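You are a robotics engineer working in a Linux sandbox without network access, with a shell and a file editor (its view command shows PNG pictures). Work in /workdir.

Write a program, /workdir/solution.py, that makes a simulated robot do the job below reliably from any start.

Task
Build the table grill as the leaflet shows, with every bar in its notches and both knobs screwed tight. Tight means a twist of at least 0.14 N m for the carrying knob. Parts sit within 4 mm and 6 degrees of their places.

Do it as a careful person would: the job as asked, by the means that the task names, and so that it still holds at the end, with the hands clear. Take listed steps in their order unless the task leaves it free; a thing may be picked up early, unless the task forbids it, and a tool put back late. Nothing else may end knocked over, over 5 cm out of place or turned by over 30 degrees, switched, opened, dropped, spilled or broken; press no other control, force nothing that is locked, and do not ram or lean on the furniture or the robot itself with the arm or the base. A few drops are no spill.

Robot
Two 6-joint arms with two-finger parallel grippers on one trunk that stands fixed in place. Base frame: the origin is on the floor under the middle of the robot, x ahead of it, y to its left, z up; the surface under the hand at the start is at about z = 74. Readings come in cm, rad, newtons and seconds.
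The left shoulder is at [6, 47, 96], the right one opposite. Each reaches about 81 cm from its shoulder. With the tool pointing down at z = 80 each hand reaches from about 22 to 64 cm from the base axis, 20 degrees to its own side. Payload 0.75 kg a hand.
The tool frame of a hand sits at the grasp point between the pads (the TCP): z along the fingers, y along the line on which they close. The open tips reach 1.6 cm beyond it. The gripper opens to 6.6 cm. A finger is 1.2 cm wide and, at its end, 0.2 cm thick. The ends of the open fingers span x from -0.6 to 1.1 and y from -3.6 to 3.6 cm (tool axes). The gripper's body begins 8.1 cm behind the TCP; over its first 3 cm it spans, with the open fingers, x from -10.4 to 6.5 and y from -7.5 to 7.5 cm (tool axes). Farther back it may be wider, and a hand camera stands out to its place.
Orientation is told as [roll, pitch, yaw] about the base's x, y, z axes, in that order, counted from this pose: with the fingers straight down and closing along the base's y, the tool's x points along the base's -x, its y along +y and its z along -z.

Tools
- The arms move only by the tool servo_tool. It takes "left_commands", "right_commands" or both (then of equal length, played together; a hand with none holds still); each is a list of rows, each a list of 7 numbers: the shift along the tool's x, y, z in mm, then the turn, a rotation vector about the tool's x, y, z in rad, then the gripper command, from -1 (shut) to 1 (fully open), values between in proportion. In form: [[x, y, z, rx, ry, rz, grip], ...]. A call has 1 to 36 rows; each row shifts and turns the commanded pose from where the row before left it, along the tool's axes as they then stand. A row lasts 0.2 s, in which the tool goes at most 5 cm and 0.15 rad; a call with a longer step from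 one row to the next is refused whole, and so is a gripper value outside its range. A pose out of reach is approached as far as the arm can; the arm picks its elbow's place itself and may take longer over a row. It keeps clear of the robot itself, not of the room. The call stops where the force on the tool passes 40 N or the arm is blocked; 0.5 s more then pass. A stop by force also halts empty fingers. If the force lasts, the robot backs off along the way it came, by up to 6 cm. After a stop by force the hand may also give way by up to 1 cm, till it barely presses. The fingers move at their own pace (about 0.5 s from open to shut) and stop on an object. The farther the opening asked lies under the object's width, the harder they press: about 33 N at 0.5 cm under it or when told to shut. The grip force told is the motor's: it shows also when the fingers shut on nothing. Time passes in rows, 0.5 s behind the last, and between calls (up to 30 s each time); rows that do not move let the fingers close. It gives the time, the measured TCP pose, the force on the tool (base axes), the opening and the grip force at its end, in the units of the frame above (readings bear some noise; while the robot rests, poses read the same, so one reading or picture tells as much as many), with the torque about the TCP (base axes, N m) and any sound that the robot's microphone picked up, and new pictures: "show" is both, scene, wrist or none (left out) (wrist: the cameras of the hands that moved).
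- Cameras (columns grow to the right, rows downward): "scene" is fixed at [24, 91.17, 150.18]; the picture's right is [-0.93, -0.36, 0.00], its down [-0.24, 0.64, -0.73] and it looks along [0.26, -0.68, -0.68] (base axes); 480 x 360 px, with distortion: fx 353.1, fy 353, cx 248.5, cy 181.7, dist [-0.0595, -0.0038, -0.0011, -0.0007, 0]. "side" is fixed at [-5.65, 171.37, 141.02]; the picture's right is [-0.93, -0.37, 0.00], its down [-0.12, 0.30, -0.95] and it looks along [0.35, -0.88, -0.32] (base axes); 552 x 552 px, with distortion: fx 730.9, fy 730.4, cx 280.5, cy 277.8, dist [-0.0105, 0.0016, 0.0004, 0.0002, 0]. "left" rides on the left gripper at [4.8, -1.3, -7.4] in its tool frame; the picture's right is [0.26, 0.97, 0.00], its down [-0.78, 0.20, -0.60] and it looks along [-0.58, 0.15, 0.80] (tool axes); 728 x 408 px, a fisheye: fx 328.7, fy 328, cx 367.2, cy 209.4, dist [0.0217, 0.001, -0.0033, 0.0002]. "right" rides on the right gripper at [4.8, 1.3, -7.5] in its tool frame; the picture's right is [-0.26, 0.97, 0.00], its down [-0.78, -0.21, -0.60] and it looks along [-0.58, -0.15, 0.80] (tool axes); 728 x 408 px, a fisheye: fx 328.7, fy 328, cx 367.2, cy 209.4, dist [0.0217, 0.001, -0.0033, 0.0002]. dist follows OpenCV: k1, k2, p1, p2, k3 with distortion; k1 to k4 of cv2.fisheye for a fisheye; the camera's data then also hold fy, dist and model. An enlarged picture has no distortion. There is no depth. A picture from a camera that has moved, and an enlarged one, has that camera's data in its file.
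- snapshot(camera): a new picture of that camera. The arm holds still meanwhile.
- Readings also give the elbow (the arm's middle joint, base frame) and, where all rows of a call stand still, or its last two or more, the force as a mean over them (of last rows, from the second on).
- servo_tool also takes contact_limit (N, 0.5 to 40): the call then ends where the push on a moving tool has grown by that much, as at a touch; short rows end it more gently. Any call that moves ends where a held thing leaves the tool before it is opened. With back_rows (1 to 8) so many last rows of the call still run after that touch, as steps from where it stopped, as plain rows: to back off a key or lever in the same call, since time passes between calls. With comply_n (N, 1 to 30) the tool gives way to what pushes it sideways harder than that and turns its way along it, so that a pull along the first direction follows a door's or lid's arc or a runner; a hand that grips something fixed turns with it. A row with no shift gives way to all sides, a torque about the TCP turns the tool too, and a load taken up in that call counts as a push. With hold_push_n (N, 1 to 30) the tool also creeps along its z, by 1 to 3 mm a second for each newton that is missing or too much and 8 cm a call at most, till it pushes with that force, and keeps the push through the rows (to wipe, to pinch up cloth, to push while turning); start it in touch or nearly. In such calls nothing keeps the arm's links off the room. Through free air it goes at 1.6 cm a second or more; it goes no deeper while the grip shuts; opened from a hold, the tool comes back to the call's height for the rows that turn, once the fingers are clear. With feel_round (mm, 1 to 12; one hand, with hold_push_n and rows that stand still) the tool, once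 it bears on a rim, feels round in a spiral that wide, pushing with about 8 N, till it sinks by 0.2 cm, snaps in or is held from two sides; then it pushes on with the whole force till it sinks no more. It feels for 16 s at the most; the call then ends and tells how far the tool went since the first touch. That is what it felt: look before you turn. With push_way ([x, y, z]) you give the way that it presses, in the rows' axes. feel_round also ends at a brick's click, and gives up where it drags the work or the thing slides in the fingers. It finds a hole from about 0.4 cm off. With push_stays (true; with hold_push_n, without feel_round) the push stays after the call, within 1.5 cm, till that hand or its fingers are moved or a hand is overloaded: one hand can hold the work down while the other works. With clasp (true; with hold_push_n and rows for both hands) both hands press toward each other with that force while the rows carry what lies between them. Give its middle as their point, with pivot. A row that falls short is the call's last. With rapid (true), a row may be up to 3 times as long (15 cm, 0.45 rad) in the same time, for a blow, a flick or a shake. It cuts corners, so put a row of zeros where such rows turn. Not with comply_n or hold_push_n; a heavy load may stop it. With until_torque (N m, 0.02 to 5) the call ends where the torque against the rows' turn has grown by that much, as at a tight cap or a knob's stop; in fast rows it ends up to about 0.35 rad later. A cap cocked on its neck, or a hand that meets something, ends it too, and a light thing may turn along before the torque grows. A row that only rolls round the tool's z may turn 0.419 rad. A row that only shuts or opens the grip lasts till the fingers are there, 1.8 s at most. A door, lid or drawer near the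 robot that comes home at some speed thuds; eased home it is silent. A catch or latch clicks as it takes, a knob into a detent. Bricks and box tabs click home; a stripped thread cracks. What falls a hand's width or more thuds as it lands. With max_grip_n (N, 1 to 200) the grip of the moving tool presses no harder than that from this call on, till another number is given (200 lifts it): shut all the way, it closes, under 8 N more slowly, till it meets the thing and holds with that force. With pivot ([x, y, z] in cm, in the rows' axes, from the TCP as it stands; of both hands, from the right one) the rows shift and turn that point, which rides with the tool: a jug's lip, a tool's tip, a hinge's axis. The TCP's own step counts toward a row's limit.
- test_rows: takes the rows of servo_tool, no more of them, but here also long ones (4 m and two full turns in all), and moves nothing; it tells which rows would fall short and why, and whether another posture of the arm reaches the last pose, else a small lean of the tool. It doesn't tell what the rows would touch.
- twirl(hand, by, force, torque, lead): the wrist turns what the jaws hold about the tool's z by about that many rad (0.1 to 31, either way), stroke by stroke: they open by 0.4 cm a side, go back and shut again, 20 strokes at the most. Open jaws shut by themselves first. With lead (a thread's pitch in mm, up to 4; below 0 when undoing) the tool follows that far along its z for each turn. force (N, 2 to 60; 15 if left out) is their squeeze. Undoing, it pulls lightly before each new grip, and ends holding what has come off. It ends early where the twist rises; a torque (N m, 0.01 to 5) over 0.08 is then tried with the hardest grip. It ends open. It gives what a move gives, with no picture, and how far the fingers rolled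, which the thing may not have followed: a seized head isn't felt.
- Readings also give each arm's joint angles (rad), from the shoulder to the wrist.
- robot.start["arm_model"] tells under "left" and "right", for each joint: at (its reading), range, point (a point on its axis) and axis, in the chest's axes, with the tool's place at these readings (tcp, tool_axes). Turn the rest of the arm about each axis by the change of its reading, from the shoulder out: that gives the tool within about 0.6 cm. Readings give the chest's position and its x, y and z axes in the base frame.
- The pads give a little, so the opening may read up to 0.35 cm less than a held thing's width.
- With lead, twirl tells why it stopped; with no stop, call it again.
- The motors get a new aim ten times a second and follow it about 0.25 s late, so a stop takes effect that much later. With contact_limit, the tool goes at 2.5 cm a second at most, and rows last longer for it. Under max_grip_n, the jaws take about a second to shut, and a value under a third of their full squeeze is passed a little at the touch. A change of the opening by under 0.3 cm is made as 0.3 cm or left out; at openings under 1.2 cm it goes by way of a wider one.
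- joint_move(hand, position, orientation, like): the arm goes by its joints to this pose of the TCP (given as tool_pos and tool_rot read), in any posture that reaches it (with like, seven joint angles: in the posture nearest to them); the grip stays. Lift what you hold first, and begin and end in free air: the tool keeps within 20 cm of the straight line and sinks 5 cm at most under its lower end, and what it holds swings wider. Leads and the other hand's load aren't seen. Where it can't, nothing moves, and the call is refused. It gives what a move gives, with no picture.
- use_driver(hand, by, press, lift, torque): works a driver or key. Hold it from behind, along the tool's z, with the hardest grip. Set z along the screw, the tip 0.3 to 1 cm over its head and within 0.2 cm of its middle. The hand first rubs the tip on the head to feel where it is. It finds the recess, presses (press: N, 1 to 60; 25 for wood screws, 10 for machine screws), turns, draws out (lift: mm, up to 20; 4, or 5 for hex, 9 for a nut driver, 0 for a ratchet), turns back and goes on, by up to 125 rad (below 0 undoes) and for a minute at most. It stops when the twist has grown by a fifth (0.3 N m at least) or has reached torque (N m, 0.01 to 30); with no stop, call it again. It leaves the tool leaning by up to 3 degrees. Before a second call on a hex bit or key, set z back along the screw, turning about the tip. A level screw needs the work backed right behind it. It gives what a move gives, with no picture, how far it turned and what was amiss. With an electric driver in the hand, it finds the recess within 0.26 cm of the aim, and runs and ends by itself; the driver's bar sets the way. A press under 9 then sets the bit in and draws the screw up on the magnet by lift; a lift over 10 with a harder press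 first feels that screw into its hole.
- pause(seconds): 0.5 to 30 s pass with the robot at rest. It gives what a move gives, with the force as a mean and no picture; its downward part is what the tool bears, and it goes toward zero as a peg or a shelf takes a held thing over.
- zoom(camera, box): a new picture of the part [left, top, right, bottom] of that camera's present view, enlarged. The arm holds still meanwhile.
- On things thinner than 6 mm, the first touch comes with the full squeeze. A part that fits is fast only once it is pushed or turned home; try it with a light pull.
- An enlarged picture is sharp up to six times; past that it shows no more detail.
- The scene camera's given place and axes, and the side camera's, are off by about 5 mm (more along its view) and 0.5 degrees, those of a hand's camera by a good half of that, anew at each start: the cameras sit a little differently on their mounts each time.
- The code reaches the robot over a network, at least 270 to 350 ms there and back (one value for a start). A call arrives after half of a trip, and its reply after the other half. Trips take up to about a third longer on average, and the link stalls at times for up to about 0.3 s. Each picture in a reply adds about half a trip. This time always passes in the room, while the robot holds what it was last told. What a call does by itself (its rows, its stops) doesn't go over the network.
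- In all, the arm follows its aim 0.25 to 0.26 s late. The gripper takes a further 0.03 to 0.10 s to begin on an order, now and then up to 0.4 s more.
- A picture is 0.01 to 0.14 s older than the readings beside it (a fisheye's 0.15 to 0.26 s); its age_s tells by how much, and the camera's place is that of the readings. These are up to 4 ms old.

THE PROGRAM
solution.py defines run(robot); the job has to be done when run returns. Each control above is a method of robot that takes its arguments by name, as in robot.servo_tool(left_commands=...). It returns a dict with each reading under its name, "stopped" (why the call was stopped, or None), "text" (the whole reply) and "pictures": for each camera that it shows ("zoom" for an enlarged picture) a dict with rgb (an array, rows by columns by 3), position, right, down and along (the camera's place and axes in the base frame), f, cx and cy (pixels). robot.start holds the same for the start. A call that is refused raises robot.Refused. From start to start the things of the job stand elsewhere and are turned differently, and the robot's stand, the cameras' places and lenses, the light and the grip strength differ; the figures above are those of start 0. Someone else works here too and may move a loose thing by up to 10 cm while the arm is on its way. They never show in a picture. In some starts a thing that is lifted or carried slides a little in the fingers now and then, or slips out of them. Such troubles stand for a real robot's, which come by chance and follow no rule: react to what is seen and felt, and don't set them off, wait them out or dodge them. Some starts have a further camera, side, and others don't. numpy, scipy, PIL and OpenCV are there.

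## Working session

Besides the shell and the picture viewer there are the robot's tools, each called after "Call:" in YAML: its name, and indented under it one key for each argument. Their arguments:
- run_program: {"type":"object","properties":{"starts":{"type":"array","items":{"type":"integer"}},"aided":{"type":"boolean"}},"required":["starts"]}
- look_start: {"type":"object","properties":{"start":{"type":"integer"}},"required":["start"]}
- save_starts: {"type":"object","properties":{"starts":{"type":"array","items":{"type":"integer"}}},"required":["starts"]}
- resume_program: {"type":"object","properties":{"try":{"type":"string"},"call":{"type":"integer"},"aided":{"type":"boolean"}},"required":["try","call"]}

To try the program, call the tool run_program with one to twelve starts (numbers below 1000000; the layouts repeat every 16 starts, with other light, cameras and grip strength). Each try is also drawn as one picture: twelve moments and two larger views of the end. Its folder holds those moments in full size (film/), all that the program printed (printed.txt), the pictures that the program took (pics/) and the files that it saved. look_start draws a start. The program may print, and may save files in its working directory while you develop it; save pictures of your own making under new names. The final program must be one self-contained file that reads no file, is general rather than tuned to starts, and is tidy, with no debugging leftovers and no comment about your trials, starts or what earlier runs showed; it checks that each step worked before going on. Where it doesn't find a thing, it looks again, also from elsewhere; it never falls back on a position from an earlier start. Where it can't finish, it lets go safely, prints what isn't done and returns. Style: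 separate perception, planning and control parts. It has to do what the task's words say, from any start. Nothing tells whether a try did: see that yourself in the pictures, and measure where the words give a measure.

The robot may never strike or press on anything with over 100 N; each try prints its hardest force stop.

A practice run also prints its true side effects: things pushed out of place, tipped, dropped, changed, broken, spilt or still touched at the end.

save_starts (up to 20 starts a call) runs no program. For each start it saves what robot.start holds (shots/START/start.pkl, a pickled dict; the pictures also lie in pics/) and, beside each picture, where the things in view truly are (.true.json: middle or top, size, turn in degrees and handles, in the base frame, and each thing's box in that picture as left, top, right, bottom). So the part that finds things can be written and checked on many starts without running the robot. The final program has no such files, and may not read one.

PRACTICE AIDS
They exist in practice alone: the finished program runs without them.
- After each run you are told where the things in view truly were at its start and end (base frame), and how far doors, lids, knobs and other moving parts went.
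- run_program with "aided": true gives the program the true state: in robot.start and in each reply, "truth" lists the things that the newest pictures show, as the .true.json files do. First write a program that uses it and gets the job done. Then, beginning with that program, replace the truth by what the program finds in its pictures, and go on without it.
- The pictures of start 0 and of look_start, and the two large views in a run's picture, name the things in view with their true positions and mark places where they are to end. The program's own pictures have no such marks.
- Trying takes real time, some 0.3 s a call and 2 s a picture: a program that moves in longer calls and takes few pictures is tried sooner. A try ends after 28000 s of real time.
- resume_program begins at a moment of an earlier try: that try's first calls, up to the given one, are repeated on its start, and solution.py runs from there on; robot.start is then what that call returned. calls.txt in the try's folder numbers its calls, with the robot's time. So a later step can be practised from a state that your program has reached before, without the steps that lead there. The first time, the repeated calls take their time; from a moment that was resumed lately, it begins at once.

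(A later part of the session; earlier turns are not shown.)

```bash
cd /workdir; ls; ls runs | tail -20; cat runs/032_start84/log.txt | tail -150
```

```text
__pycache__
dev
m0.png
m1.png
mont.py
pics
runs
shots
solution.py
start0
v.png
v1.png
v2.png
026_start77
026_start78
026_start79
026_start80
026_start81
026_start82
026_start83
027_start80
028_start80
029_start80
030_start80
031_start80
032_start80
032_start84
032_start85
032_start86
032_start87
032_start88
032_start89
032_start90
 110s #49 survey
 110s #49 == knob left from [33.06 -3.63] to spot [48. 40.] tilt 20 tip [-0.   -0.12  1.34] lean 0
 146s #51   locate 23 knob 0.72/97 [-0.1 0.5 -0.2 | -0.1 0.0 -0.0]
 153s #55   aim [-0.8 -0.5  0.8] in 1
 158s #57   lower [-0.2 -0.1  0.8] [-0.5  1.8 -1.9]
 159s #58   closed [2.83]
 174s #64   aim [ 0.6 -0.5 -0. ] in 2
 180s #67   lower [-1.6 -1.3 -1.1] [-1.2 -0.2 -0.9] [-0.7 -0.7  2.4]
 184s #69 == knob right from [ 34.27 -10.87] to spot [ 32. -26.] tilt 10 tip [ 0.55 -0.23  1.3 ] lean 0
 191s #71   locate 24 knob 0.97/72 [0.9 -0.7 -0.4 | 0.0 0.0 0.1]
 198s #75   aim [-0.4  0.8  0.7] in 1
 203s #77   lower [-0.5 -1.4 -1.6] [-1.  -0.7 -1.2]
 204s #78   closed [2.85]
 220s #84   aim [0.7 0.2 0.3] in 2
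 227s #87   lower [-0.3  0.5  0. ] [-0.4  0.6  0.7] [-0.   0.2  3.5]
 232s #89 == brick right from [34.76 10.48] to spot [ 36. -50.] tilt 20 tip [0.  0.  1.3] lean 0
 242s #92   locate 25 brick 0.99/96 [-0.4 -0.3 -1.4 | -0.0 0.0 0.4]
 249s #96   aim [ 0.9 -1.1 -1.5] in 1
 253s #98   lower [-0.4 -0.8 -1.2] [0.4 0.3 1.2]
 255s #99   closed [5.15]
 280s #106   aim [1.8 0.6 0.6] in 2
 286s #109   lower [ 0.8  0.7 -0.9] [-0.   0.9 -0.6] [-1.2  1.   2.6]
 291s #111 == drag [55.84 -5.15] -87 -> [38. -4.] -95
 298s #114   locate 26 firebox 0.56/700 [0.5 -0.2 -0.9 | -0.2 0.0 0.0]
 306s #118   aim [ 0.  -0.2  1.3] in 1
 310s #120   lower [ 0.2  0.6 -1.6] [ 1.3  0.6 -0. ]
 321s #124   locate 27 firebox 0.59/700 [-0.0 1.2 0.5 | -0.1 0.1 0.2]
 333s #130   aim [ 1.5 -1.   0.8] in 2
 338s #132   lower [-0.1  0.1  1.2] [-0.7  0.5  0.8]
 339s #133   closed [1.5, 1.5]
 363s #141   locate 28 firebox 0.58/700 [0.0 3.1 -0.2 | -0.1 -0.0 0.2]
 363s #141   dragged [-0.5 3.7 -0.2 | -0.1 -0.0 0.2]
 363s #141 == brick left from [40.01 21.09] to seat [-7.2  0. ] tilt 0 tip [0.  0.  1.3] lean 0
 382s #143   locate 29 brick 0.99/84 [-0.3 0.1 -2.6 | 0.0 0.0 -0.0]
 389s #147   aim [-0.3 -0.4 -0.1] in 1
 394s #149   lower [ 0.9 -0.3 -0.5] [ 0.2 -1.1  0.6]
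 395s #150   closed [5.15]
 414s #157   gauge 30 31 anch 0.68/556 0.81/700 0.70/164[0.7 1.4 1.2 | 0.0 -0.2 0.2] 0.92/77[-0.8 -1.4 0.6 | -0.1 0.3 -0.1] seat [0.2 1.5 27.2 | 0.7 0.1 0.4]
 420s #162   gauge 32 33 anch 0.69/479 0.78/700 0.67/162[0.4 0.8 -0.4 | 0.3 -0.3 0.2] 0.93/78[-0.5 -0.8 0.3 | -0.2 0.2 -0.2] seat [-0.1 0.2 12.8 | 0.2 -0.4 -0.1]
 428s #166   aim [-0.3  0.1  2. ] in 2
 431s #168   lower [ 1.2 -0.5  0.6] [0.5 0.6 1.5]
 431s #170   gauge 34 35 anch 0.70/459 0.78/700 0.91/100[0.3 0.5 -0.0 | 0.3 -0.1 0.2] 0.92/85[-0.3 -0.5 0.1 | -0.1 0.1 -0.2] seat [0.3 0.8 -0.5 | 0.3 0.1 -0.1]
 437s #174   gauge 36 37 anch 0.62/700 0.77/700 0.94/122[0.3 0.5 -0.2 | -0.1 -0.1 0.2] 0.99/84[-0.2 -0.4 0.2 | -0.1 0.1 -0.2] seat [0.5 0.9 -0.5 | 0.1 0.1 -0.1]
 437s #174 == brick right from [ 35.86 -49.9 ] to seat [7.2 0. ] tilt 10 tip [0.  0.  1.3] lean 0
 444s #176   locate 38 brick 0.99/90 [0.1 -0.3 -1.7 | -0.0 0.0 -0.1]
 458s #184   aim [-0.1  2.1  0.4] in 3
 462s #186   lower [-2.   1.6 -0.4] [-1.2  2.  -0.3]
 464s #187   closed [5.15]
 479s #190 REPLY servo_tool stopped in row 25 (right hand): the held thing left the tool; the commanded pose is now the measured one None
 479s #190 !! Trouble: the arm was stopped: stopped in row 25 (right hand): the held thing left the tool; the commanded pose is now the measured one. ['assemble', 'carry_out', 'deliver', 'seat', 'go', 'follow']
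 479s #190 == recover
 584s #241   inspect anchors 0.54 0.52 0.60 0.57 0.58 0.60
 584s #241   inspect brick 0.88/744 [0.5 0.9 0.3 | 0.6 -0.5 -0.0]
 584s #241   recovered firebox:1 brick:3 cup:1 gutter:1 frame:2 bearer:2 bar:6 back plate:1 knob:2 rack:1 leaflet:1
 584s #241 == brick right from [ 34.28 -29.65] to seat [7.2 0. ] tilt 0 tip [-3.   0.   1.3] lean 0
 607s #243   locate 60 brick 0.97/64 [1.2 0.3 -1.0 | 0.0 -0.0 -0.3]
 615s #247   aim [0.5 0.1 0.6] in 1
 619s #249   lower [ 0.8 -0.2  1.2] [ 0.6 -1.   0.4]
 620s #250   closed [5.15]
 634s #255   gauge 61 62 anch 0.74/412 0.72/634 0.69/173[-1.5 -1.2 -0.3 | 1.1 2.0 0.3] 0.92/60[1.1 1.2 -0.4 | -0.1 -0.2 0.2] seat [-2.9 -1.4 21.8 | 0.5 2.3 0.8]
 641s #260   gauge 63 64 anch 0.74/390 0.73/587 0.67/172[-0.5 -0.4 0.7 | 0.4 0.3 -0.1] 0.88/61[0.7 0.5 -0.6 | -0.1 -0.2 0.1] seat [0.3 -1.2 12.1 | -0.0 -0.1 -0.1]
 656s #268   aim [ 0.8  0.  -0.3] in 4
 660s #270   lower [-0.7  0.5  0.1] [0.3 1.  1.9]
 660s #272   gauge 65 66 anch 0.72/387 0.69/638 0.87/107[0.8 0.1 0.2 | -1.8 0.0 0.4] 0.90/68[-0.7 -0.3 -0.2 | 0.1 0.1 -0.3] seat [0.1 0.9 -0.1 | -1.4 0.1 0.1]
 666s #276   gauge 67 68 anch 0.69/661 0.70/694 0.87/125[-0.2 0.1 -0.5 | 0.6 -0.2 -0.2] 0.97/69[0.1 -0.4 -0.0 | 0.1 -0.0 -0.0] seat [0.0 0.6 -0.6 | -0.8 -0.0 -0.1]
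 666s #276 == brick left from [40.24 34.25] to seat [0. 0.] tilt 10 tip [-1.5  0.   1.3] lean 0
 677s #279   locate 69 brick 0.99/74 [0.5 0.0 -1.9 | 0.0 0.0 -0.1]
 684s #283   aim [ 1.5 -0.8 -0.1] in 1
 688s #285   lower [-2.   0.2 -0.6] [-0.  -0.9  0.8]
 690s #286   closed [5.15]
 715s #293   gauge 70 71 anch 0.67/364 0.72/700 0.75/164[-2.5 0.4 -2.2 | 0.1 4.9 0.2] 0.85/75[1.5 -0.4 0.5 | -0.1 -0.3 -0.2] seat [-3.4 3.8 25.7 | 0.3 4.3 0.9]
 722s #298   gauge 72 73 anch 0.69/379 0.72/700 0.77/164[-1.9 0.2 -0.2 | -0.0 -0.0 0.0] 0.66/72[0.1 -0.2 0.1 | -0.0 0.0 -0.0] seat [-3.8 0.2 13.2 | 0.1 0.0 -0.1]
 731s #302   aim [-0.5 -0.4  0.3] in 2
 735s #304   lower [-0.6 -1.1 -0.6] [-0.3 -1.4  5. ]
 735s #306   gauge 74 75 anch 0.69/395 0.73/700 0.82/112[1.3 0.2 0.1 | -0.3 0.3 0.2] 0.92/73[0.5 -0.3 0.0 | 0.0 -0.2 -0.2] seat [1.8 -1.8 3.1 | -0.5 -0.1 0.2]
 742s #311   gauge 76 77 anch 0.69/386 0.74/696 0.77/162[-1.1 0.4 -0.2 | 0.3 0.1 0.1] 0.87/74[1.2 -0.3 0.2 | -0.0 -0.2 -0.2] seat [0.5 0.6 13.1 | 0.2 -0.1 -0.1]
 747s #313   aim [-0.5 -0.6  0.9] in 1
 751s #315   lower [0.1 0.1 0.9] [ 1.  -1.4  4. ]
 751s #317   gauge 78 79 anch 0.68/392 0.72/700 0.82/111[-0.6 0.2 0.2 | -0.3 -0.1 0.2] 0.90/73[0.4 -0.3 -0.1 | 0.1 -0.2 -0.2] seat [1.1 -1.5 2.2 | -0.3 -0.5 -0.4]
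 758s #322   gauge 80 81 anch 0.69/392 0.73/695 0.76/164[-1.8 0.4 -0.2 | 0.3 0.0 -0.0] 0.73/75[1.1 -0.4 0.3 | -0.1 -0.2 0.0] seat [-1.2 1.3 12.3 | 0.5 0.1 0.1]
 766s #326   aim [ 0.3 -0.7  1.6] in 2
 770s #328   lower [ 1.2 -1.3  2.6] [ 0.9 -1.8  6.4]
 770s #330   gauge 82 83 anch 0.70/409 0.74/700 0.81/111[0.3 0.2 -0.0 | -0.2 0.4 0.2] 0.92/74[0.4 -0.1 0.1 | -0.0 -0.2 -0.2] seat [3.0 -2.5 4.6 | -0.7 -0.1 0.5]
 777s #335   gauge 84 85 anch 0.67/360 0.73/700 0.74/164[-1.8 0.2 -0.2 | 0.2 -0.1 0.1] 0.65/74[0.2 -0.2 0.1 | -0.0 0.0 -0.0] seat [-2.1 -1.8 15.0 | -0.0 -0.1 -0.2]
 782s #337   aim [-0.8 -0.3  1.2] in 1
 786s #339   lower [-0.9  0.4 -0.5] [-0.2 -1.6  1.9]
 786s #341   gauge 86 87 anch 0.72/373 0.75/700 0.83/110[1.2 0.1 0.5 | -0.3 -1.0 0.2] 0.90/72[0.4 -0.2 -0.1 | 0.0 -0.2 -0.2] seat [0.5 -0.5 0.4 | -0.2 -1.3 0.2]
 792s #345   gauge 88 89 anch 0.66/700 0.76/700 0.84/129[-0.8 0.2 -1.2 | -0.2 1.6 -0.1] 0.98/83[0.4 -0.2 0.2 | -0.1 -0.1 -0.1] seat [0.1 -0.5 -0.6 | -0.5 0.2 -0.0]
 792s #345 == cup left from [30.34 23.27] to seat [ 0.  -9.1] tilt 10 tip [0.  0.  1.7] lean 0
 800s #348   locate 90 cup 0.91/79 [1.2 -0.1 2.0 | -0.0 -0.1 0.0]
 808s #352   aim [ 1.5 -0.9  0.9] in 1
 812s #354   lower [ 0.9 -1.3 -0.4] [ 1.3 -1.2 -0. ]
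 814s #355   closed [3.06]
 826s #360   gauge 91 92 anch 0.66/615 0.79/700 0.77/109[0.2 0.9 -1.9 | -0.8 0.4 -0.0] 0.71/92[-0.3 -0.9 -0.1 | 0.5 0.2 -0.0] seat [-2.6 -3.9 28.2 | -0.2 0.4 -0.0]
 833s #365   gauge 93 94 anch 0.66/591 0.79/700 0.81/106[0.3 0.7 -0.0 | -0.4 -0.1 -0.0] 0.66/90[-0.3 -0.7 -0.1 | 0.3 -0.1 -0.1] seat [1.6 -1.1 16.9 | -0.0 -0.6 0.0]
 838s #367   aim [0.1 0.9 0.2] in 1
 842s #369   lower [-0.1  0.5  0.3] [-0.   0.1  2.2]
 842s #371   gauge 95 96 anch 0.64/538 0.79/700 0.87/66[0.3 0.7 0.3 | -0.8 0.2 -0.0] 0.69/79[-0.3 -0.7 -0.0 | -0.2 0.0 0.3] seat [-0.3 -0.1 0.3 | -1.0 0.3 0.4]
 847s #375   gauge 97 98 anch 0.65/645 0.78/700 0.83/74[0.3 0.4 -0.1 | -0.0 0.1 0.0] 0.74/82[-0.1 -0.3 0.2 | 0.0 -0.4 0.4] seat [-0.2 0.1 0.4 | -1.0 -0.0 0.8]
 847s #375 == gutter right from [ 56.14 -48.86] to seat [ 0.  -8.5] tilt 0 tip [-2.   0.   0.7] lean 0
 855s #377   locate 99 gutter 0.78/299 [-0.3 -1.9 3.1 | -0.1 0.0 -0.1]
 862s #381   aim [-0.3  1.2  0.3] in 1
 867s #383   lower [-1.5  0.6 -1.1] [-0.   0.5  0.7]
 868s #384   closed [2.12]
 881s #387 REPLY servo_tool stopped in row 8 (right hand): the held thing left the tool; the commanded pose is now the measured one None
 881s #387 !! Trouble: the arm was stopped: stopped in row 8 (right hand): the held thing left the tool; the commanded pose is now the measured one. ['assemble', 'carry_out', 'deliver', 'seat', 'go', 'follow']
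 881s #387 == recover
 984s #438   inspect anchors 0.56 0.56 0.63 0.61 0.60 0.60
 984s #438   inspect brick 0.91/743 [0.5 0.8 -0.3 | 0.6 -0.3 -0.0]
 984s #438   inspect brick 0.91/772 [0.2 -0.4 -0.4 | 0.3 -0.3 0.0]
 984s #438   inspect brick 0.92/683 [0.1 0.8 -0.0 | -0.4 -0.3 0.0]
 984s #438   inspect cup 0.62/468 [-0.1 0.0 0.5 | -0.6 -0.2 0.8]
 984s #438   recovered firebox:1 brick:3 cup:1 gutter:1 frame:2 bearer:2 bar:6 back plate:1 knob:2 rack:1 leaflet:1
 984s #438 == gutter right from [ 57.27 -51.96] to spot [43.  0.] tilt 90 tip [ 9.7  -0.4   0.85] lean 0 HANDOVER at [ 43.   0. 104.] on to [29.87 -3.39]
1007s #440   locate 121 gutter 0.93/383 [0.5 2.7 0.4 | 1.0 0.1 0.1]
1018s #446   aim [ 0.2 -0.3  0.2] in 2
1022s #448   lower [ 0.3  0.2 -0.1] [0.4 0.1 0.4]
1024s #449   closed [1.61]
1037s #453   locate 122 gutter 0.28/356 [-1.7 4.3 -1.9 | -7.9 3.0 5.8]
1037s #453 !! Trouble: the gutter is not where it was. ['assemble', 'carry_out', 'deliver', 'hand_over', 'grasp', 'reach_for', 'locate']
1037s #453 == recover
1075s #473   recovered firebox:1 brick:3 cup:1 gutter:1 frame:2 bearer:2 bar:6 back plate:1 knob:2 rack:1 leaflet:1
1088s #476   locate 132 gutter 0.36/328 [-0.8 5.1 0.7 | -5.7 3.8 7.9]
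1096s #480   closed [0.0]
1096s #480 !! Trouble: the fingers missed the gutter. ['deliver', 'hand_over', 'grasp']
1120s #489 REPLY servo_tool stopped in row 7 (right hand): the force on the tool passed its limit at 40 N (the readings are from after the stop); the commanded pose is now the measured one None
1120s #489 !! Trouble: the arm was stopped: stopped in row 7 (right hand): the force on the tool passed its limit at 40 N (the readings are from after the stop); the commanded pose is now the measured one. ['put_down', 'aim', 'descend', 'follow']
1127s #493 REPLY servo_tool stopped in row 4 (right hand): the force on the tool passed its limit at 40 N (the readings are from after the stop); the commanded pose is now the measured one None
1127s #493 !! Trouble: the arm was stopped: stopped in row 4 (right hand): the force on the tool passed its limit at 40 N (the readings are from after the stop); the commanded pose is now the measured one. ['put_down', 'go', 'follow']
1141s #501 REPLY servo_tool stopped in row 4 (right hand): the force on the tool passed its limit at 40 N (the readings are from after the stop); the commanded pose is now the measured one None
1141s #501 !! Trouble: the arm was stopped: stopped in row 4 (right hand): the force on the tool passed its limit at 40 N (the readings are from after the stop); the commanded pose is now the measured one. ['put_down', 'aim', 'descend', 'follow']
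1141s #501 end
```

```bash
cd /workdir/dev; wc -l src/*.py; cat src/80_job.py
```

```text
   257 src/10_geometry.py
   251 src/20_models.py
   277 src/30_measure.py
   292 src/40_detect.py
   111 src/45_gauge.py
   125 src/50_paths.py
    67 src/55_views.py
   320 src/60_plan.py
   128 src/62_drag.py
   232 src/70_control.py
   502 src/80_job.py
  2562 total


# ======================================================================================
# The job
# ======================================================================================

# Where the left camera stands and looks in the survey; the right one's are mirrored.
SURVEY = [((28, 48, 112), (45, 56)), ((40, 42, 112), (60, 50)), ((25, 32, 112), (38, 36)),
          ((40, 24, 112), (60, 28)), ((25, 16, 112), (36, 17)), ((27, 4, 114), (45, 0))]
# Views of the firebox for the calibration: azimuth from the shoulder, elevation, distance and roll.
ROUND_TRIP = [(0.7, 1.0, 30, -0.8), (0, 1.2, 32, 0.9), (-0.7, 0.9, 30, 0), (0, 0.75, 30, -1.2), (0.3, 1.1, 26, 1.6)]
PARKING = {side: joints_for(side, pose(FINGERS_DOWN, (30, shoulder[1], 106))) for side, shoulder in SHOULDERS.items()}
# How far a part goes down from where it first meets its seat.
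DEPTH = {"brick": 0.6, "cup": 1.0, "gutter": 1.0, "frame": 2.6, "bearer": 1.8, "bar": 1.1, "back plate": 2.2, "knob": 0.6}
# Where a part is aimed in the tries at seating it, counted from its seat along the firebox's axes.
PROBES = [(0, 0), (0, 0), (0.1, 0.1), (-0.1, -0.1), (0.1, -0.1), (-0.1, 0.1), (0, 0)]
# The wrist turns a knob from -STROKE to STROKE.  The torque of a tight knob, in N m, allows for the wrist's friction.
STROKE, TIGHT = 2.85, 0.28
# How many troubles in a row end the job.
PATIENCE = 5


class Job:
    def __init__(self, robot):
        self.control = Control(robot)
        self.arms = self.control.arms
        self.bench = Bench([], None)
        self.gauge = Gauge(self.bench)
        self.plan, self.site, self.fallen = None, None, {}

    # ---- Moving about ------------------------------------------------------------------

    def obstacles(self, arm):
        other = self.control.other(arm)
        return Obstacles(self.bench.but(arm.held, other.held), other.rig.balls(other.q))

    def make_room(self, arm, postures):
        """Sends the other arm aside if it is in the way of these postures."""
        other = self.control.other(arm)
        balls = np.concatenate([arm.rig.balls(q) for q in postures])
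        if other.held is None and ball_gaps(balls, other.rig.balls(other.q)).min() < 3.0:
            self.go(other, PARKING[other.side])

    def go(self, arm, q):
        """Takes an arm through free air to a posture."""
        if sweep(arm.q, q) < 0.3:
            return
        other = self.control.other(arm)
        way = route(arm.rig, arm.q, q, self.obstacles(arm))
        if way is None and other.held is None and sweep(other.q, PARKING[other.side]) > 3:
            aside = route(other.rig, other.q, PARKING[other.side], self.obstacles(other))
            if aside:
                self.control.follow({other.side: filled(aside)})
                way = route(arm.rig, arm.q, q, self.obstacles(arm))
        if way is None:
            raise Trouble(f"the {arm.side} arm finds no free way")
        self.control.follow({arm.side: filled(way)}, 3.0 if arm.held else 4.0)

    def open_wide(self, arm):
        if arm.opening < WIDE_OPEN:
            self.control.set_fingers({arm.side: WIDE_OPEN})

    def look(self, arm, eye, target, roll=0.0):
        """A view from the eye at the target, or None where the arm cannot get there."""
        obstacles = self.obstacles(arm)
        postures = [q for q in aimed(arm.side, arm.calibration.mount, np.array(eye, float), np.array(target, float))
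                    if tool_pose(arm.side, q)[2, 3] > TABLE + 15 and obstacles.clearance(arm_balls(arm.side, q, WIDE_OPEN)) > 2]
        if not postures:
            return None
        self.go(arm, min(postures, key=lambda q: abs(wrap(q[5] - q[0] - roll)) + 0.3 * abs(q[3])))
        self.open_wide(arm)
        return self.control.picture(arm)

    def overview(self, arm, shift=(0, 0, 0)):
        """Views of the arm's half of the table."""
        other, mirror = self.control.other(arm), (1, np.sign(SHOULDERS[arm.side][1]), 1)
        self.go(other, PARKING[other.side])
        views = [self.look(arm, np.add(eye, shift) * mirror, np.multiply((x, y, TABLE), mirror)) for eye, (x, y) in SURVEY]
        return [view for view in views if view]

    def look_round(self, arm, target, stations):
        """Yields views of a point from several sides."""
        (x, y, _), sign = SHOULDERS[arm.side] - target, np.sign(SHOULDERS[arm.side][1])
        for azimuth, elevation, distance, roll in stations:
            view = self.look(arm, target + distance * bearing(math.atan2(y, x) + sign * azimuth, elevation), target, sign * roll)
            if view:
                yield view

    # ---- Finding everything ------------------------------------------------------------

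    def calibrate_arms(self):
        """Looks over the table and calibrates both arms on the firebox; returns its pose and all views."""
        views, sightings = [], []
        calibrations = {side: arm.calibration for side, arm in self.arms.items()}
        for arm in self.arms.values():
            arm.calibration.reset()
            new = self.overview(arm)
            arm.calibration.measure_mount(new[:4])
            chart = Chart([arm.calibration.place(view) for view in new][-3:], np.full((len(MAP_X), len(MAP_Y)), 9.0))
            guesses = chart.candidates("firebox", UPRIGHT, 3)
            seen = sight_firebox(new[-1], [T for score, T in guesses if score > 0.8 * guesses[0][0]], 1.2)
            sightings.append((new[-1], seen))
            T = calibrate(calibrations, agreeing(sightings))
            for view in self.look_round(arm, T[:3, 3] + 3 * UP, ROUND_TRIP):
                new.append(view)
                sightings.append((view, sight_firebox(view, [T], 0.8)))
                T = calibrate(calibrations, agreeing(sightings))
            views += new
        self.go(self.arms["right"], PARKING["right"])
        first_and_last = [sightings[0][0], *self.look_round(self.arms["left"], T[:3, 3] + 3 * UP, ROUND_TRIP[:1])]
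        views = [calibrations[view.side].place(view) for view in views]
        if not all(shows_firebox(view, T) for view in first_and_last):
            raise Trouble("the firebox has been moved")
        return T, views

    def survey(self):
        T, views = self.calibrate_arms()
        self.bench.things = [Thing("firebox", T)]
        self.take_stock(views)

    def take_stock(self, views):
        """Charts all things; while a part is missing, looks again from other places."""
        for shift in ((5, 4, -3), (-2, -5, -6), None):
            chart = Chart(views)
            self.bench.things, self.bench.table = chart.take_stock(self.bench.things, self.fallen), chart.table
            if shift is None or not any(chart.missing(kind) for kind, _ in STEPS):
                return
            views = views + [view for arm in self.arms.values() for view in self.overview(arm, shift)]

    def locate(self, arm, thing):
        """Measures a thing in the arm's present view."""
        other = self.control.other(arm)
        free = standing_freedom(thing, other.held is thing)
        seen = fit(thing.shape, thing.T, free, [self.control.picture(arm)], self.bench.but(thing), 3)
        if seen.share < 0.35:
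            raise Trouble(f"the {thing.kind} is not where it was")
        self.bench.move(thing, seen.T)
        if other.held is thing:
            other.hold = inv(other.T) @ thing.T

    # ---- Taking and leaving ------------------------------------------------------------

    def way_out(self, arm, T):
        """A hand leaves things upward, but what the other hand holds it leaves backward."""
        return -T[:3, 2] if self.control.other(arm).held else UP

    def reach_for(self, arm, thing, grip, width):
        """Measures a thing from close by and sets the open fingers round it; round a flat one they touch down."""
        T = thing.T @ grip
        self.make_room(arm, [joints_for(arm.side, shifted(T, up * UP)) for up in (0, 10)])
        self.go(arm, lookout(arm.side, T, self.obstacles(arm)))
        self.open_wide(arm)
        self.locate(arm, thing)
        T, arm.width = thing.T @ grip, width
        self.control.set_fingers({arm.side: width + PLAY_TO_TAKE})
        self.go(arm, joints_for(arm.side, shifted(T, 4 * self.way_out(arm, T))))
        if self.control.other(arm).held:
            self.control.slide(arm, T)
        else:
            overlap = apply(thing.T, thing.shape.corners)[:, 2].max() - apply(T, FINGERTIP)[2]
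            self.control.aim(arm, shifted(T, 2.4 * UP), 0.2)
            self.control.lower(arm, shifted(T, 2.4 * UP), 2.4 + max(0.0, 0.6 - overlap), 1.4)
        if np.linalg.norm((arm.T - T)[:3, 3]) > 0.55:
            raise Trouble(f"the fingers do not get round the {thing.kind}")

    def grasp(self, plan):
        """Shuts the fingers on a part; the pads set it straight between them."""
        arm, part = self.arms[plan.side], plan.part
        self.reach_for(arm, part, plan.lean @ plan.grip, plan.width)
        hold = inv(arm.T) @ part.T
        self.control.set_fingers({arm.side: 0.0})
        if not arm.grips:
            raise Trouble(f"the fingers missed the {part.kind}")
        arm.held, arm.hold = part, squared(hold, plan.grip)

    def take(self, plan):
        arm, part = self.arms[plan.side], plan.part
        self.grasp(plan)
        rise = 2.5 + (DEPTH[part.kind] if part.carrier is self.bench.firebox else 1.4 if part.carrier else 0.0)
        part.carrier = part.seat = None
        self.control.slide(arm, shifted(arm.T, rise * UP))

    def let_go(self, arm):
        T, arm.held = arm.T, None
        self.control.set_fingers({arm.side: arm.width + PLAY_TO_LEAVE})
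        self.control.slide(arm, shifted(T, 4 * self.way_out(arm, T)))

    def put_down(self, arm, goal, anyhow=False):
        """Sets the held part down; a plate has to find its slot, unless it is to be left anyhow where it comes to rest."""
        part, T = arm.held, goal @ inv(arm.hold)
        swing = (arm.hold @ self.plan.grip)[:3, :3]
        if part.kind in PLATES and np.linalg.norm(rotvec(swing)) > 0.25:
            T = T @ turned(UPRIGHT, FINGERTIP, swing)
        height = 2.2 + apply(goal, part.shape.corners)[:, 2].min() - apply(T @ arm.hold, part.shape.corners)[:, 2].min()
        self.make_room(arm, [joints_for(arm.side, shifted(T, up * UP)) for up in (0, 8)])
        self.go(arm, joints_for(arm.side, shifted(T, (height + 1.8) * UP)))
        for across in (0, 0.15, -0.15, 0.3, -0.3):
            above = shifted(T, height * UP + across * goal[:3, 1])
            self.control.aim(arm, above, 0.18)
            self.control.lower(arm, above, height + 0.4, 1.3)
            if part.kind not in PLATES or (arm.T - T)[2, 3] < 0.8 or (anyhow and across < 0):
                self.let_go(arm)
                part.T = laid_down(part.T, UPRIGHT)
                return
            self.control.slide(arm, shifted(above, UP))
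        raise Trouble(f"the {part.kind} does not go back into its slot")

    def hand_over(self, giver, plan):
        """Holds a part out to the other arm, and lets go once that has it."""
        q = joints_for(giver.side, plan.goal @ plan.turn @ inv(giver.hold))
        self.make_room(giver, [q])
        self.go(giver, q)
        self.grasp(plan.onward)
        self.plan = plan.onward
        self.let_go(giver)

    # ---- Seating -----------------------------------------------------------------------

    def post_watcher(self, arm, part, postures):
        """Brings the other arm to where it sees the part that this one holds, clear of these postures."""
        watcher = self.control.other(arm)
        obstacles = Obstacles(self.bench.things, np.concatenate([arm.rig.balls(q) for q in postures + [arm.q]]))
        self.go(watcher, best_viewpoint(watcher, arm, part, self.bench, obstacles))
        self.open_wide(watcher)

    def pictures(self, arm, part):
        """Views of a part by the grill from the arm beside it and, enlarged, from the other one."""
        watcher = self.control.other(arm)
        return self.control.picture(arm), self.control.picture(watcher, window(watcher, part))

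    def measure_held(self, arm, seat):
        """Measures the held part against the grill; returns where its seat truly is."""
        part, best = arm.held, Fit(arm.held.T)
        hold = squared(arm.hold, self.plan.grip) if part.kind in PLATES else arm.hold
        part.T = arm.T @ hold
        for slack in (1.0, 3.0):
            views = self.pictures(arm, part)
            seen = self.gauge.measure(part, hold_freedom(part.kind, hold, slack), *views)
            best = seen if seen.share > best.share + 0.08 else best
            if best.share > 0.55:
                break
        if not best.share:
            raise Trouble(f"the {part.kind} is not seen in the hand")
        part.T, arm.hold, goal = best.T, inv(arm.T) @ best.T, self.bench.firebox.T @ seat
        return pose(goal[:3, :3], self.gauge.stud(part, views)) if part.kind == "knob" else goal

    def seat(self, arm, seat, turn):
        """Lowers the held part into its seat, guided by both cameras."""
        part, goal = arm.held, self.bench.firebox.T @ seat
        depth, rest, tolerance = DEPTH[part.kind], THREAD * (part.kind == "knob"), 0.06 if part.kind == "knob" else 0.1

        def tool_at(x, y, z):
            T = shifted(goal, rest * UP + self.bench.firebox.T[:3, :3] @ (x, y, z)) @ turn @ inv(arm.hold)
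            if joint_room(joints_for(arm.side, T)) < -0.2:
                raise Trouble(f"the {part.kind} has turned too far in the fingers")
            return T

        postures = [joints_for(arm.side, tool_at(0, 0, z)) for z in (0, depth + 2.0)]
        self.make_room(arm, postures)
        self.go(arm, joints_for(arm.side, tool_at(0, 1.2 * (part.kind == "back plate"), depth + 2.0)))
        self.post_watcher(arm, part, postures)
        goal = self.measure_held(arm, seat)
        for attempt, (x, y) in enumerate(PROBES):
            self.control.slide(arm, tool_at(0, 0, depth + 1.6))
            self.control.descend(arm, tool_at(0, 0, depth + 0.7))
            goal = self.measure_held(arm, seat)
            self.control.aim(arm, tool_at(x, y, depth + 0.4), tolerance)
            self.control.lower(arm, tool_at(x, y, depth + 0.4), depth + 0.6)
            goal = self.measure_held(arm, seat)
            if seated(part, goal, drop=max(0.3, depth * (0.35 if attempt else 0.25))):
                return
        raise Trouble(f"the {part.kind} does not go into its seat")

    def confirm(self, arm, part):
        """Checks that a part which has been let go sits in its seat, where it has some play."""
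        seen = self.gauge.measure(part, freedom(0.15, [0.04, 0.02, 0.02]), *self.pictures(arm, part))
        part.T = seen.T
        if not (seen.share and seated(part, self.bench.firebox.T @ part.seat, 1.3)):
            part.seat = None
            raise Trouble(f"the {part.kind} did not stay in its seat")

    def deliver(self, plan):
        """Brings the held part to its goal."""
        arm, part = self.arms[plan.side], plan.part
        if plan.onward:
            self.hand_over(arm, plan)
            self.deliver(plan.onward)
        elif plan.seat is None:
            self.put_down(arm, plan.goal @ plan.turn)
        else:
            self.seat(arm, plan.seat, plan.turn)
            self.let_go(arm)
            part.carrier, part.seat = self.bench.firebox, plan.seat
            self.confirm(arm, part)
        self.plan = None

    def carry_out(self, plan):
        self.plan = plan
        self.take(plan)
        self.deliver(plan)

    # ---- Screwing ----------------------------------------------------------------------

    def wind_back(self, arm, knob, height):
        """Turns the open hand back, measuring the knob from round about, and sets it on the knob's axis."""
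        self.control.set_fingers({arm.side: arm.width + PLAY_TO_TAKE})
        views = []
        for angle in (0.7 * STROKE, 0.0, -STROKE):
            self.control.roll(arm, angle)
            views.append(self.control.picture(arm))
        seen = fit(knob.shape, knob.T, freedom(0.15, 0.01), views, self.bench.but(knob))
        if seen.share > 0.2:
            knob.T = seen.T
        q = joints_for(arm.side, pose(FINGERS_DOWN, knob.T[:3, 3] + height * UP))
        T = tool_pose(arm.side, np.r_[q[:5], arm.q[5]])
        if np.linalg.norm((arm.T - T)[:3, 3] * [1, 1, 0.3]) > 0.13:
            self.control.aim(arm, T, 0.07)
        self.control.relax([arm])

    def screw(self, knob):
        """Runs a knob down its thread in a light grip, which slips at the end, and tightens it in a firm one."""
        side, grip, width = self.bench.grip_to_turn(knob)
        arm, q = self.arms[side], joints_for(side, knob.T @ grip)
        self.make_room(arm, [np.r_[q[:5], angle] for angle in np.linspace(-STROKE, STROKE, 12)])
        self.reach_for(arm, knob, grip, width)
        self.control.relax([arm])
        for stroke in range(13):
            self.wind_back(arm, knob, grip[2, 3])
            if (knob.T - self.bench.firebox.T @ knob.seat)[2, 3] < 0.3:
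                self.control.set_fingers({side: 0.0})
                knob.tight = arm.grips and self.control.twist_tight(arm, TIGHT)
                if knob.tight:
                    self.let_go(arm)
                    return
            self.control.set_fingers({side: 0.0}, max(7.0, 2.0 * stroke - 7.0))
            if not arm.grips:
                raise Trouble("the fingers missed the knob")
            self.control.roll(arm, STROKE)
        raise Trouble("the knob does not get tight")

    # ---- Bringing the firebox within reach -----------------------------------------------

    def drag(self, drag):
        firebox, grips, arms = self.bench.firebox, grips_of("firebox"), list(self.arms.values())
        for arm in arms:
            self.reach_for(arm, firebox, grips.poses[drag.rows[arm.side], 0], grips.width[drag.rows[arm.side]])
            if np.linalg.norm((firebox.T - drag.path[0])[:2, 3]) > 1.0:
                raise Trouble("the firebox has been moved")
        self.control.set_fingers({side: 0.0 for side in self.arms})
        holds = {arm.side: inv(drag.path[0]) @ arm.T for arm in arms}
        path = drag.path
        for _ in range(4):
            self.control.follow({side: [joints_for(side, T @ hold) for T in path] for side, hold in holds.items()}, 0.8, 0.0)
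            now = pose_between(*[[apply(T, FINGERTIP) for T in tools] for tools in (holds.values(), [arm.T for arm in arms])])
            self.bench.move(firebox, now)
            lag = drag.path[-1] @ inv(now)
            if np.linalg.norm(apply(lag @ now, firebox.shape.corners) - apply(now, firebox.shape.corners), axis=1).max() < 0.5:
                break
            path = [now, lag @ path[-1]]
        self.control.relax(arms)
        self.control.set_fingers({side: grips.width[row] + PLAY_TO_TAKE for side, row in drag.rows.items()})
        self.control.follow({arm.side: [arm.q, joints_for(arm.side, shifted(arm.T, 4 * UP))] for arm in arms}, 1.0)
        self.go(arms[0], lookout(arms[0].side, now @ holds[arms[0].side], self.obstacles(arms[0])))
        self.open_wide(arms[0])
        self.locate(arms[0], firebox)

    def run_errands(self, path):
        for _ in range(8):
            errand = next_errand(self.bench, path)
            if errand is None:
                return
            self.carry_out(errand)

    def bring_firebox(self):
        """Drags the firebox to where the arms reach its seats, unless it stands there already."""
        if self.site is not None and np.abs(self.bench.firebox.T - self.site)[:2, 3].max() < 1.5:
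            return
        for _ in range(3):
            drag = plan_drag(self.bench)
            if drag is None:
                break
            self.run_errands(drag.path)
            self.drag(drag)
        self.run_errands(self.bench.firebox.T[None])
        self.site = self.bench.firebox.T

    # ---- The leaflet's steps, and what to do after trouble -----------------------------------

    def assemble(self):
        for kind, seats in STEPS:
            for _ in range(4 * len(seats) + 2):
                if kind == "knob" and self.bench.slack_knobs():
                    self.screw(self.bench.slack_knobs()[0])
                elif self.bench.vacant(kind):
                    self.carry_out(self.bench.next_transfer(kind, seats))
                else:
                    break
            else:
                raise Trouble(f"a {kind} does not get to its place")

    def inspect(self):
        """Looks the grill over from both sides and forgets the parts that are out of their seats; returns the views."""
        views = []
        for arm in self.arms.values():
            other = self.control.other(arm)
            self.go(other, PARKING[other.side])
            views += self.look_round(arm, self.bench.firebox.T[:3, 3] + 8 * UP, ROUND_TRIP[:3])
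        for part in self.gauge.displaced(views):
            self.forget(part)
        return views

    def forget(self, part, *earlier):
        """Strikes a part off the chart, and notes the poses near which it will be."""
        self.bench.things = self.bench.but(part)
        self.fallen[part.kind] = [part.T, *earlier]

    def withdraw(self):
        """Opens the hands that hold nothing, and lifts both hands clear of what is near."""
        self.control.relax(self.arms.values())
        for arm in sorted(self.arms.values(), key=lambda arm: arm.held is not None):
            if arm.held and not arm.grips:
                self.forget(arm.held)
                arm.held = None
            if arm.held is None and arm.opening < WIDE_OPEN and (arm.opening == 0 or arm.opening < arm.gap - 0.1):
                self.control.set_fingers({arm.side: max(arm.gap + PLAY_TO_TAKE, 2.0)})
            if Obstacles(self.bench.but(arm.held)).clearance(arm.rig.balls(arm.q)) < 2.5:
                self.control.slide(arm, shifted(arm.T, 5 * self.way_out(arm, arm.T)))

    def find_firebox(self, views):
        chart = Chart(views, self.bench.table)
        chart.find_carrier("firebox", self.bench.things)
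        self.bench.move(self.bench.firebox, chart.known[0].T)

    def recover(self):
        """Finds out how things stand.  A part that is still held gets one more try before it is put back."""
        self.withdraw()
        plan, views = self.plan, []
        if plan:
            arm, spot = self.arms[plan.side], np.minimum(plan.part.middle, (np.inf, np.inf, TABLE + 8))
            plan.setbacks += 1
            grips_of(plan.part.kind).cost[plan.row] += 0.4
            if arm.held and plan.setbacks % 2:
                free = self.control.other(arm)
                self.find_firebox(self.overview(free)[-3:] + list(self.look_round(free, self.bench.firebox.middle, ROUND_TRIP[:3])))
                return
            if arm.held:
                self.put_down(arm, plan.origin)
            self.plan = None
            self.forget(plan.part, plan.origin)
            self.go(self.control.other(arm), PARKING[self.control.other(arm).side])
            views += self.look_round(arm, spot, ROUND_TRIP[:3])
        views += [view for arm in self.arms.values() for view in self.overview(arm)]
        if self.bench.progress():
            self.find_firebox(views)
            views += self.inspect()
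        self.take_stock(views)

    def build(self):
        """Works on after each trouble, until the grill is done or too many come without any progress."""
        troubles, progress = 0, 0
        while troubles < PATIENCE:
            try:
                if self.bench.table is None:
                    self.survey()
                elif troubles:
                    self.recover()
                if self.plan:
                    self.deliver(self.plan)
                self.bring_firebox()
                self.assemble()
                self.inspect()
                if not self.bench.undone():
                    return
                raise Trouble("a part is out of its seat")
            except (Trouble, np.linalg.LinAlgError) as trouble:
                print(f"Trouble: {trouble}.")
                troubles = 1 if self.bench.progress() > progress else troubles + 1
                progress = max(progress, self.bench.progress())

    def finish(self):
        """Lets go and takes the hands clear."""
        for _ in range(3):
            try:
                self.withdraw()
                for arm in self.arms.values():
                    if arm.held:
                        self.put_down(arm, self.plan.origin, anyhow=True)
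                    self.go(arm, PARKING[arm.side])
                return
            except Trouble as trouble:
                print(f"Trouble: {trouble}.")


def run(robot):
    work(Job(robot))


def work(job):
    job.build()
    job.finish()
    undone = job.bench.undone()
    print("Not done: " + ", ".join(undone) + "." if undone else "The grill is built.")
```

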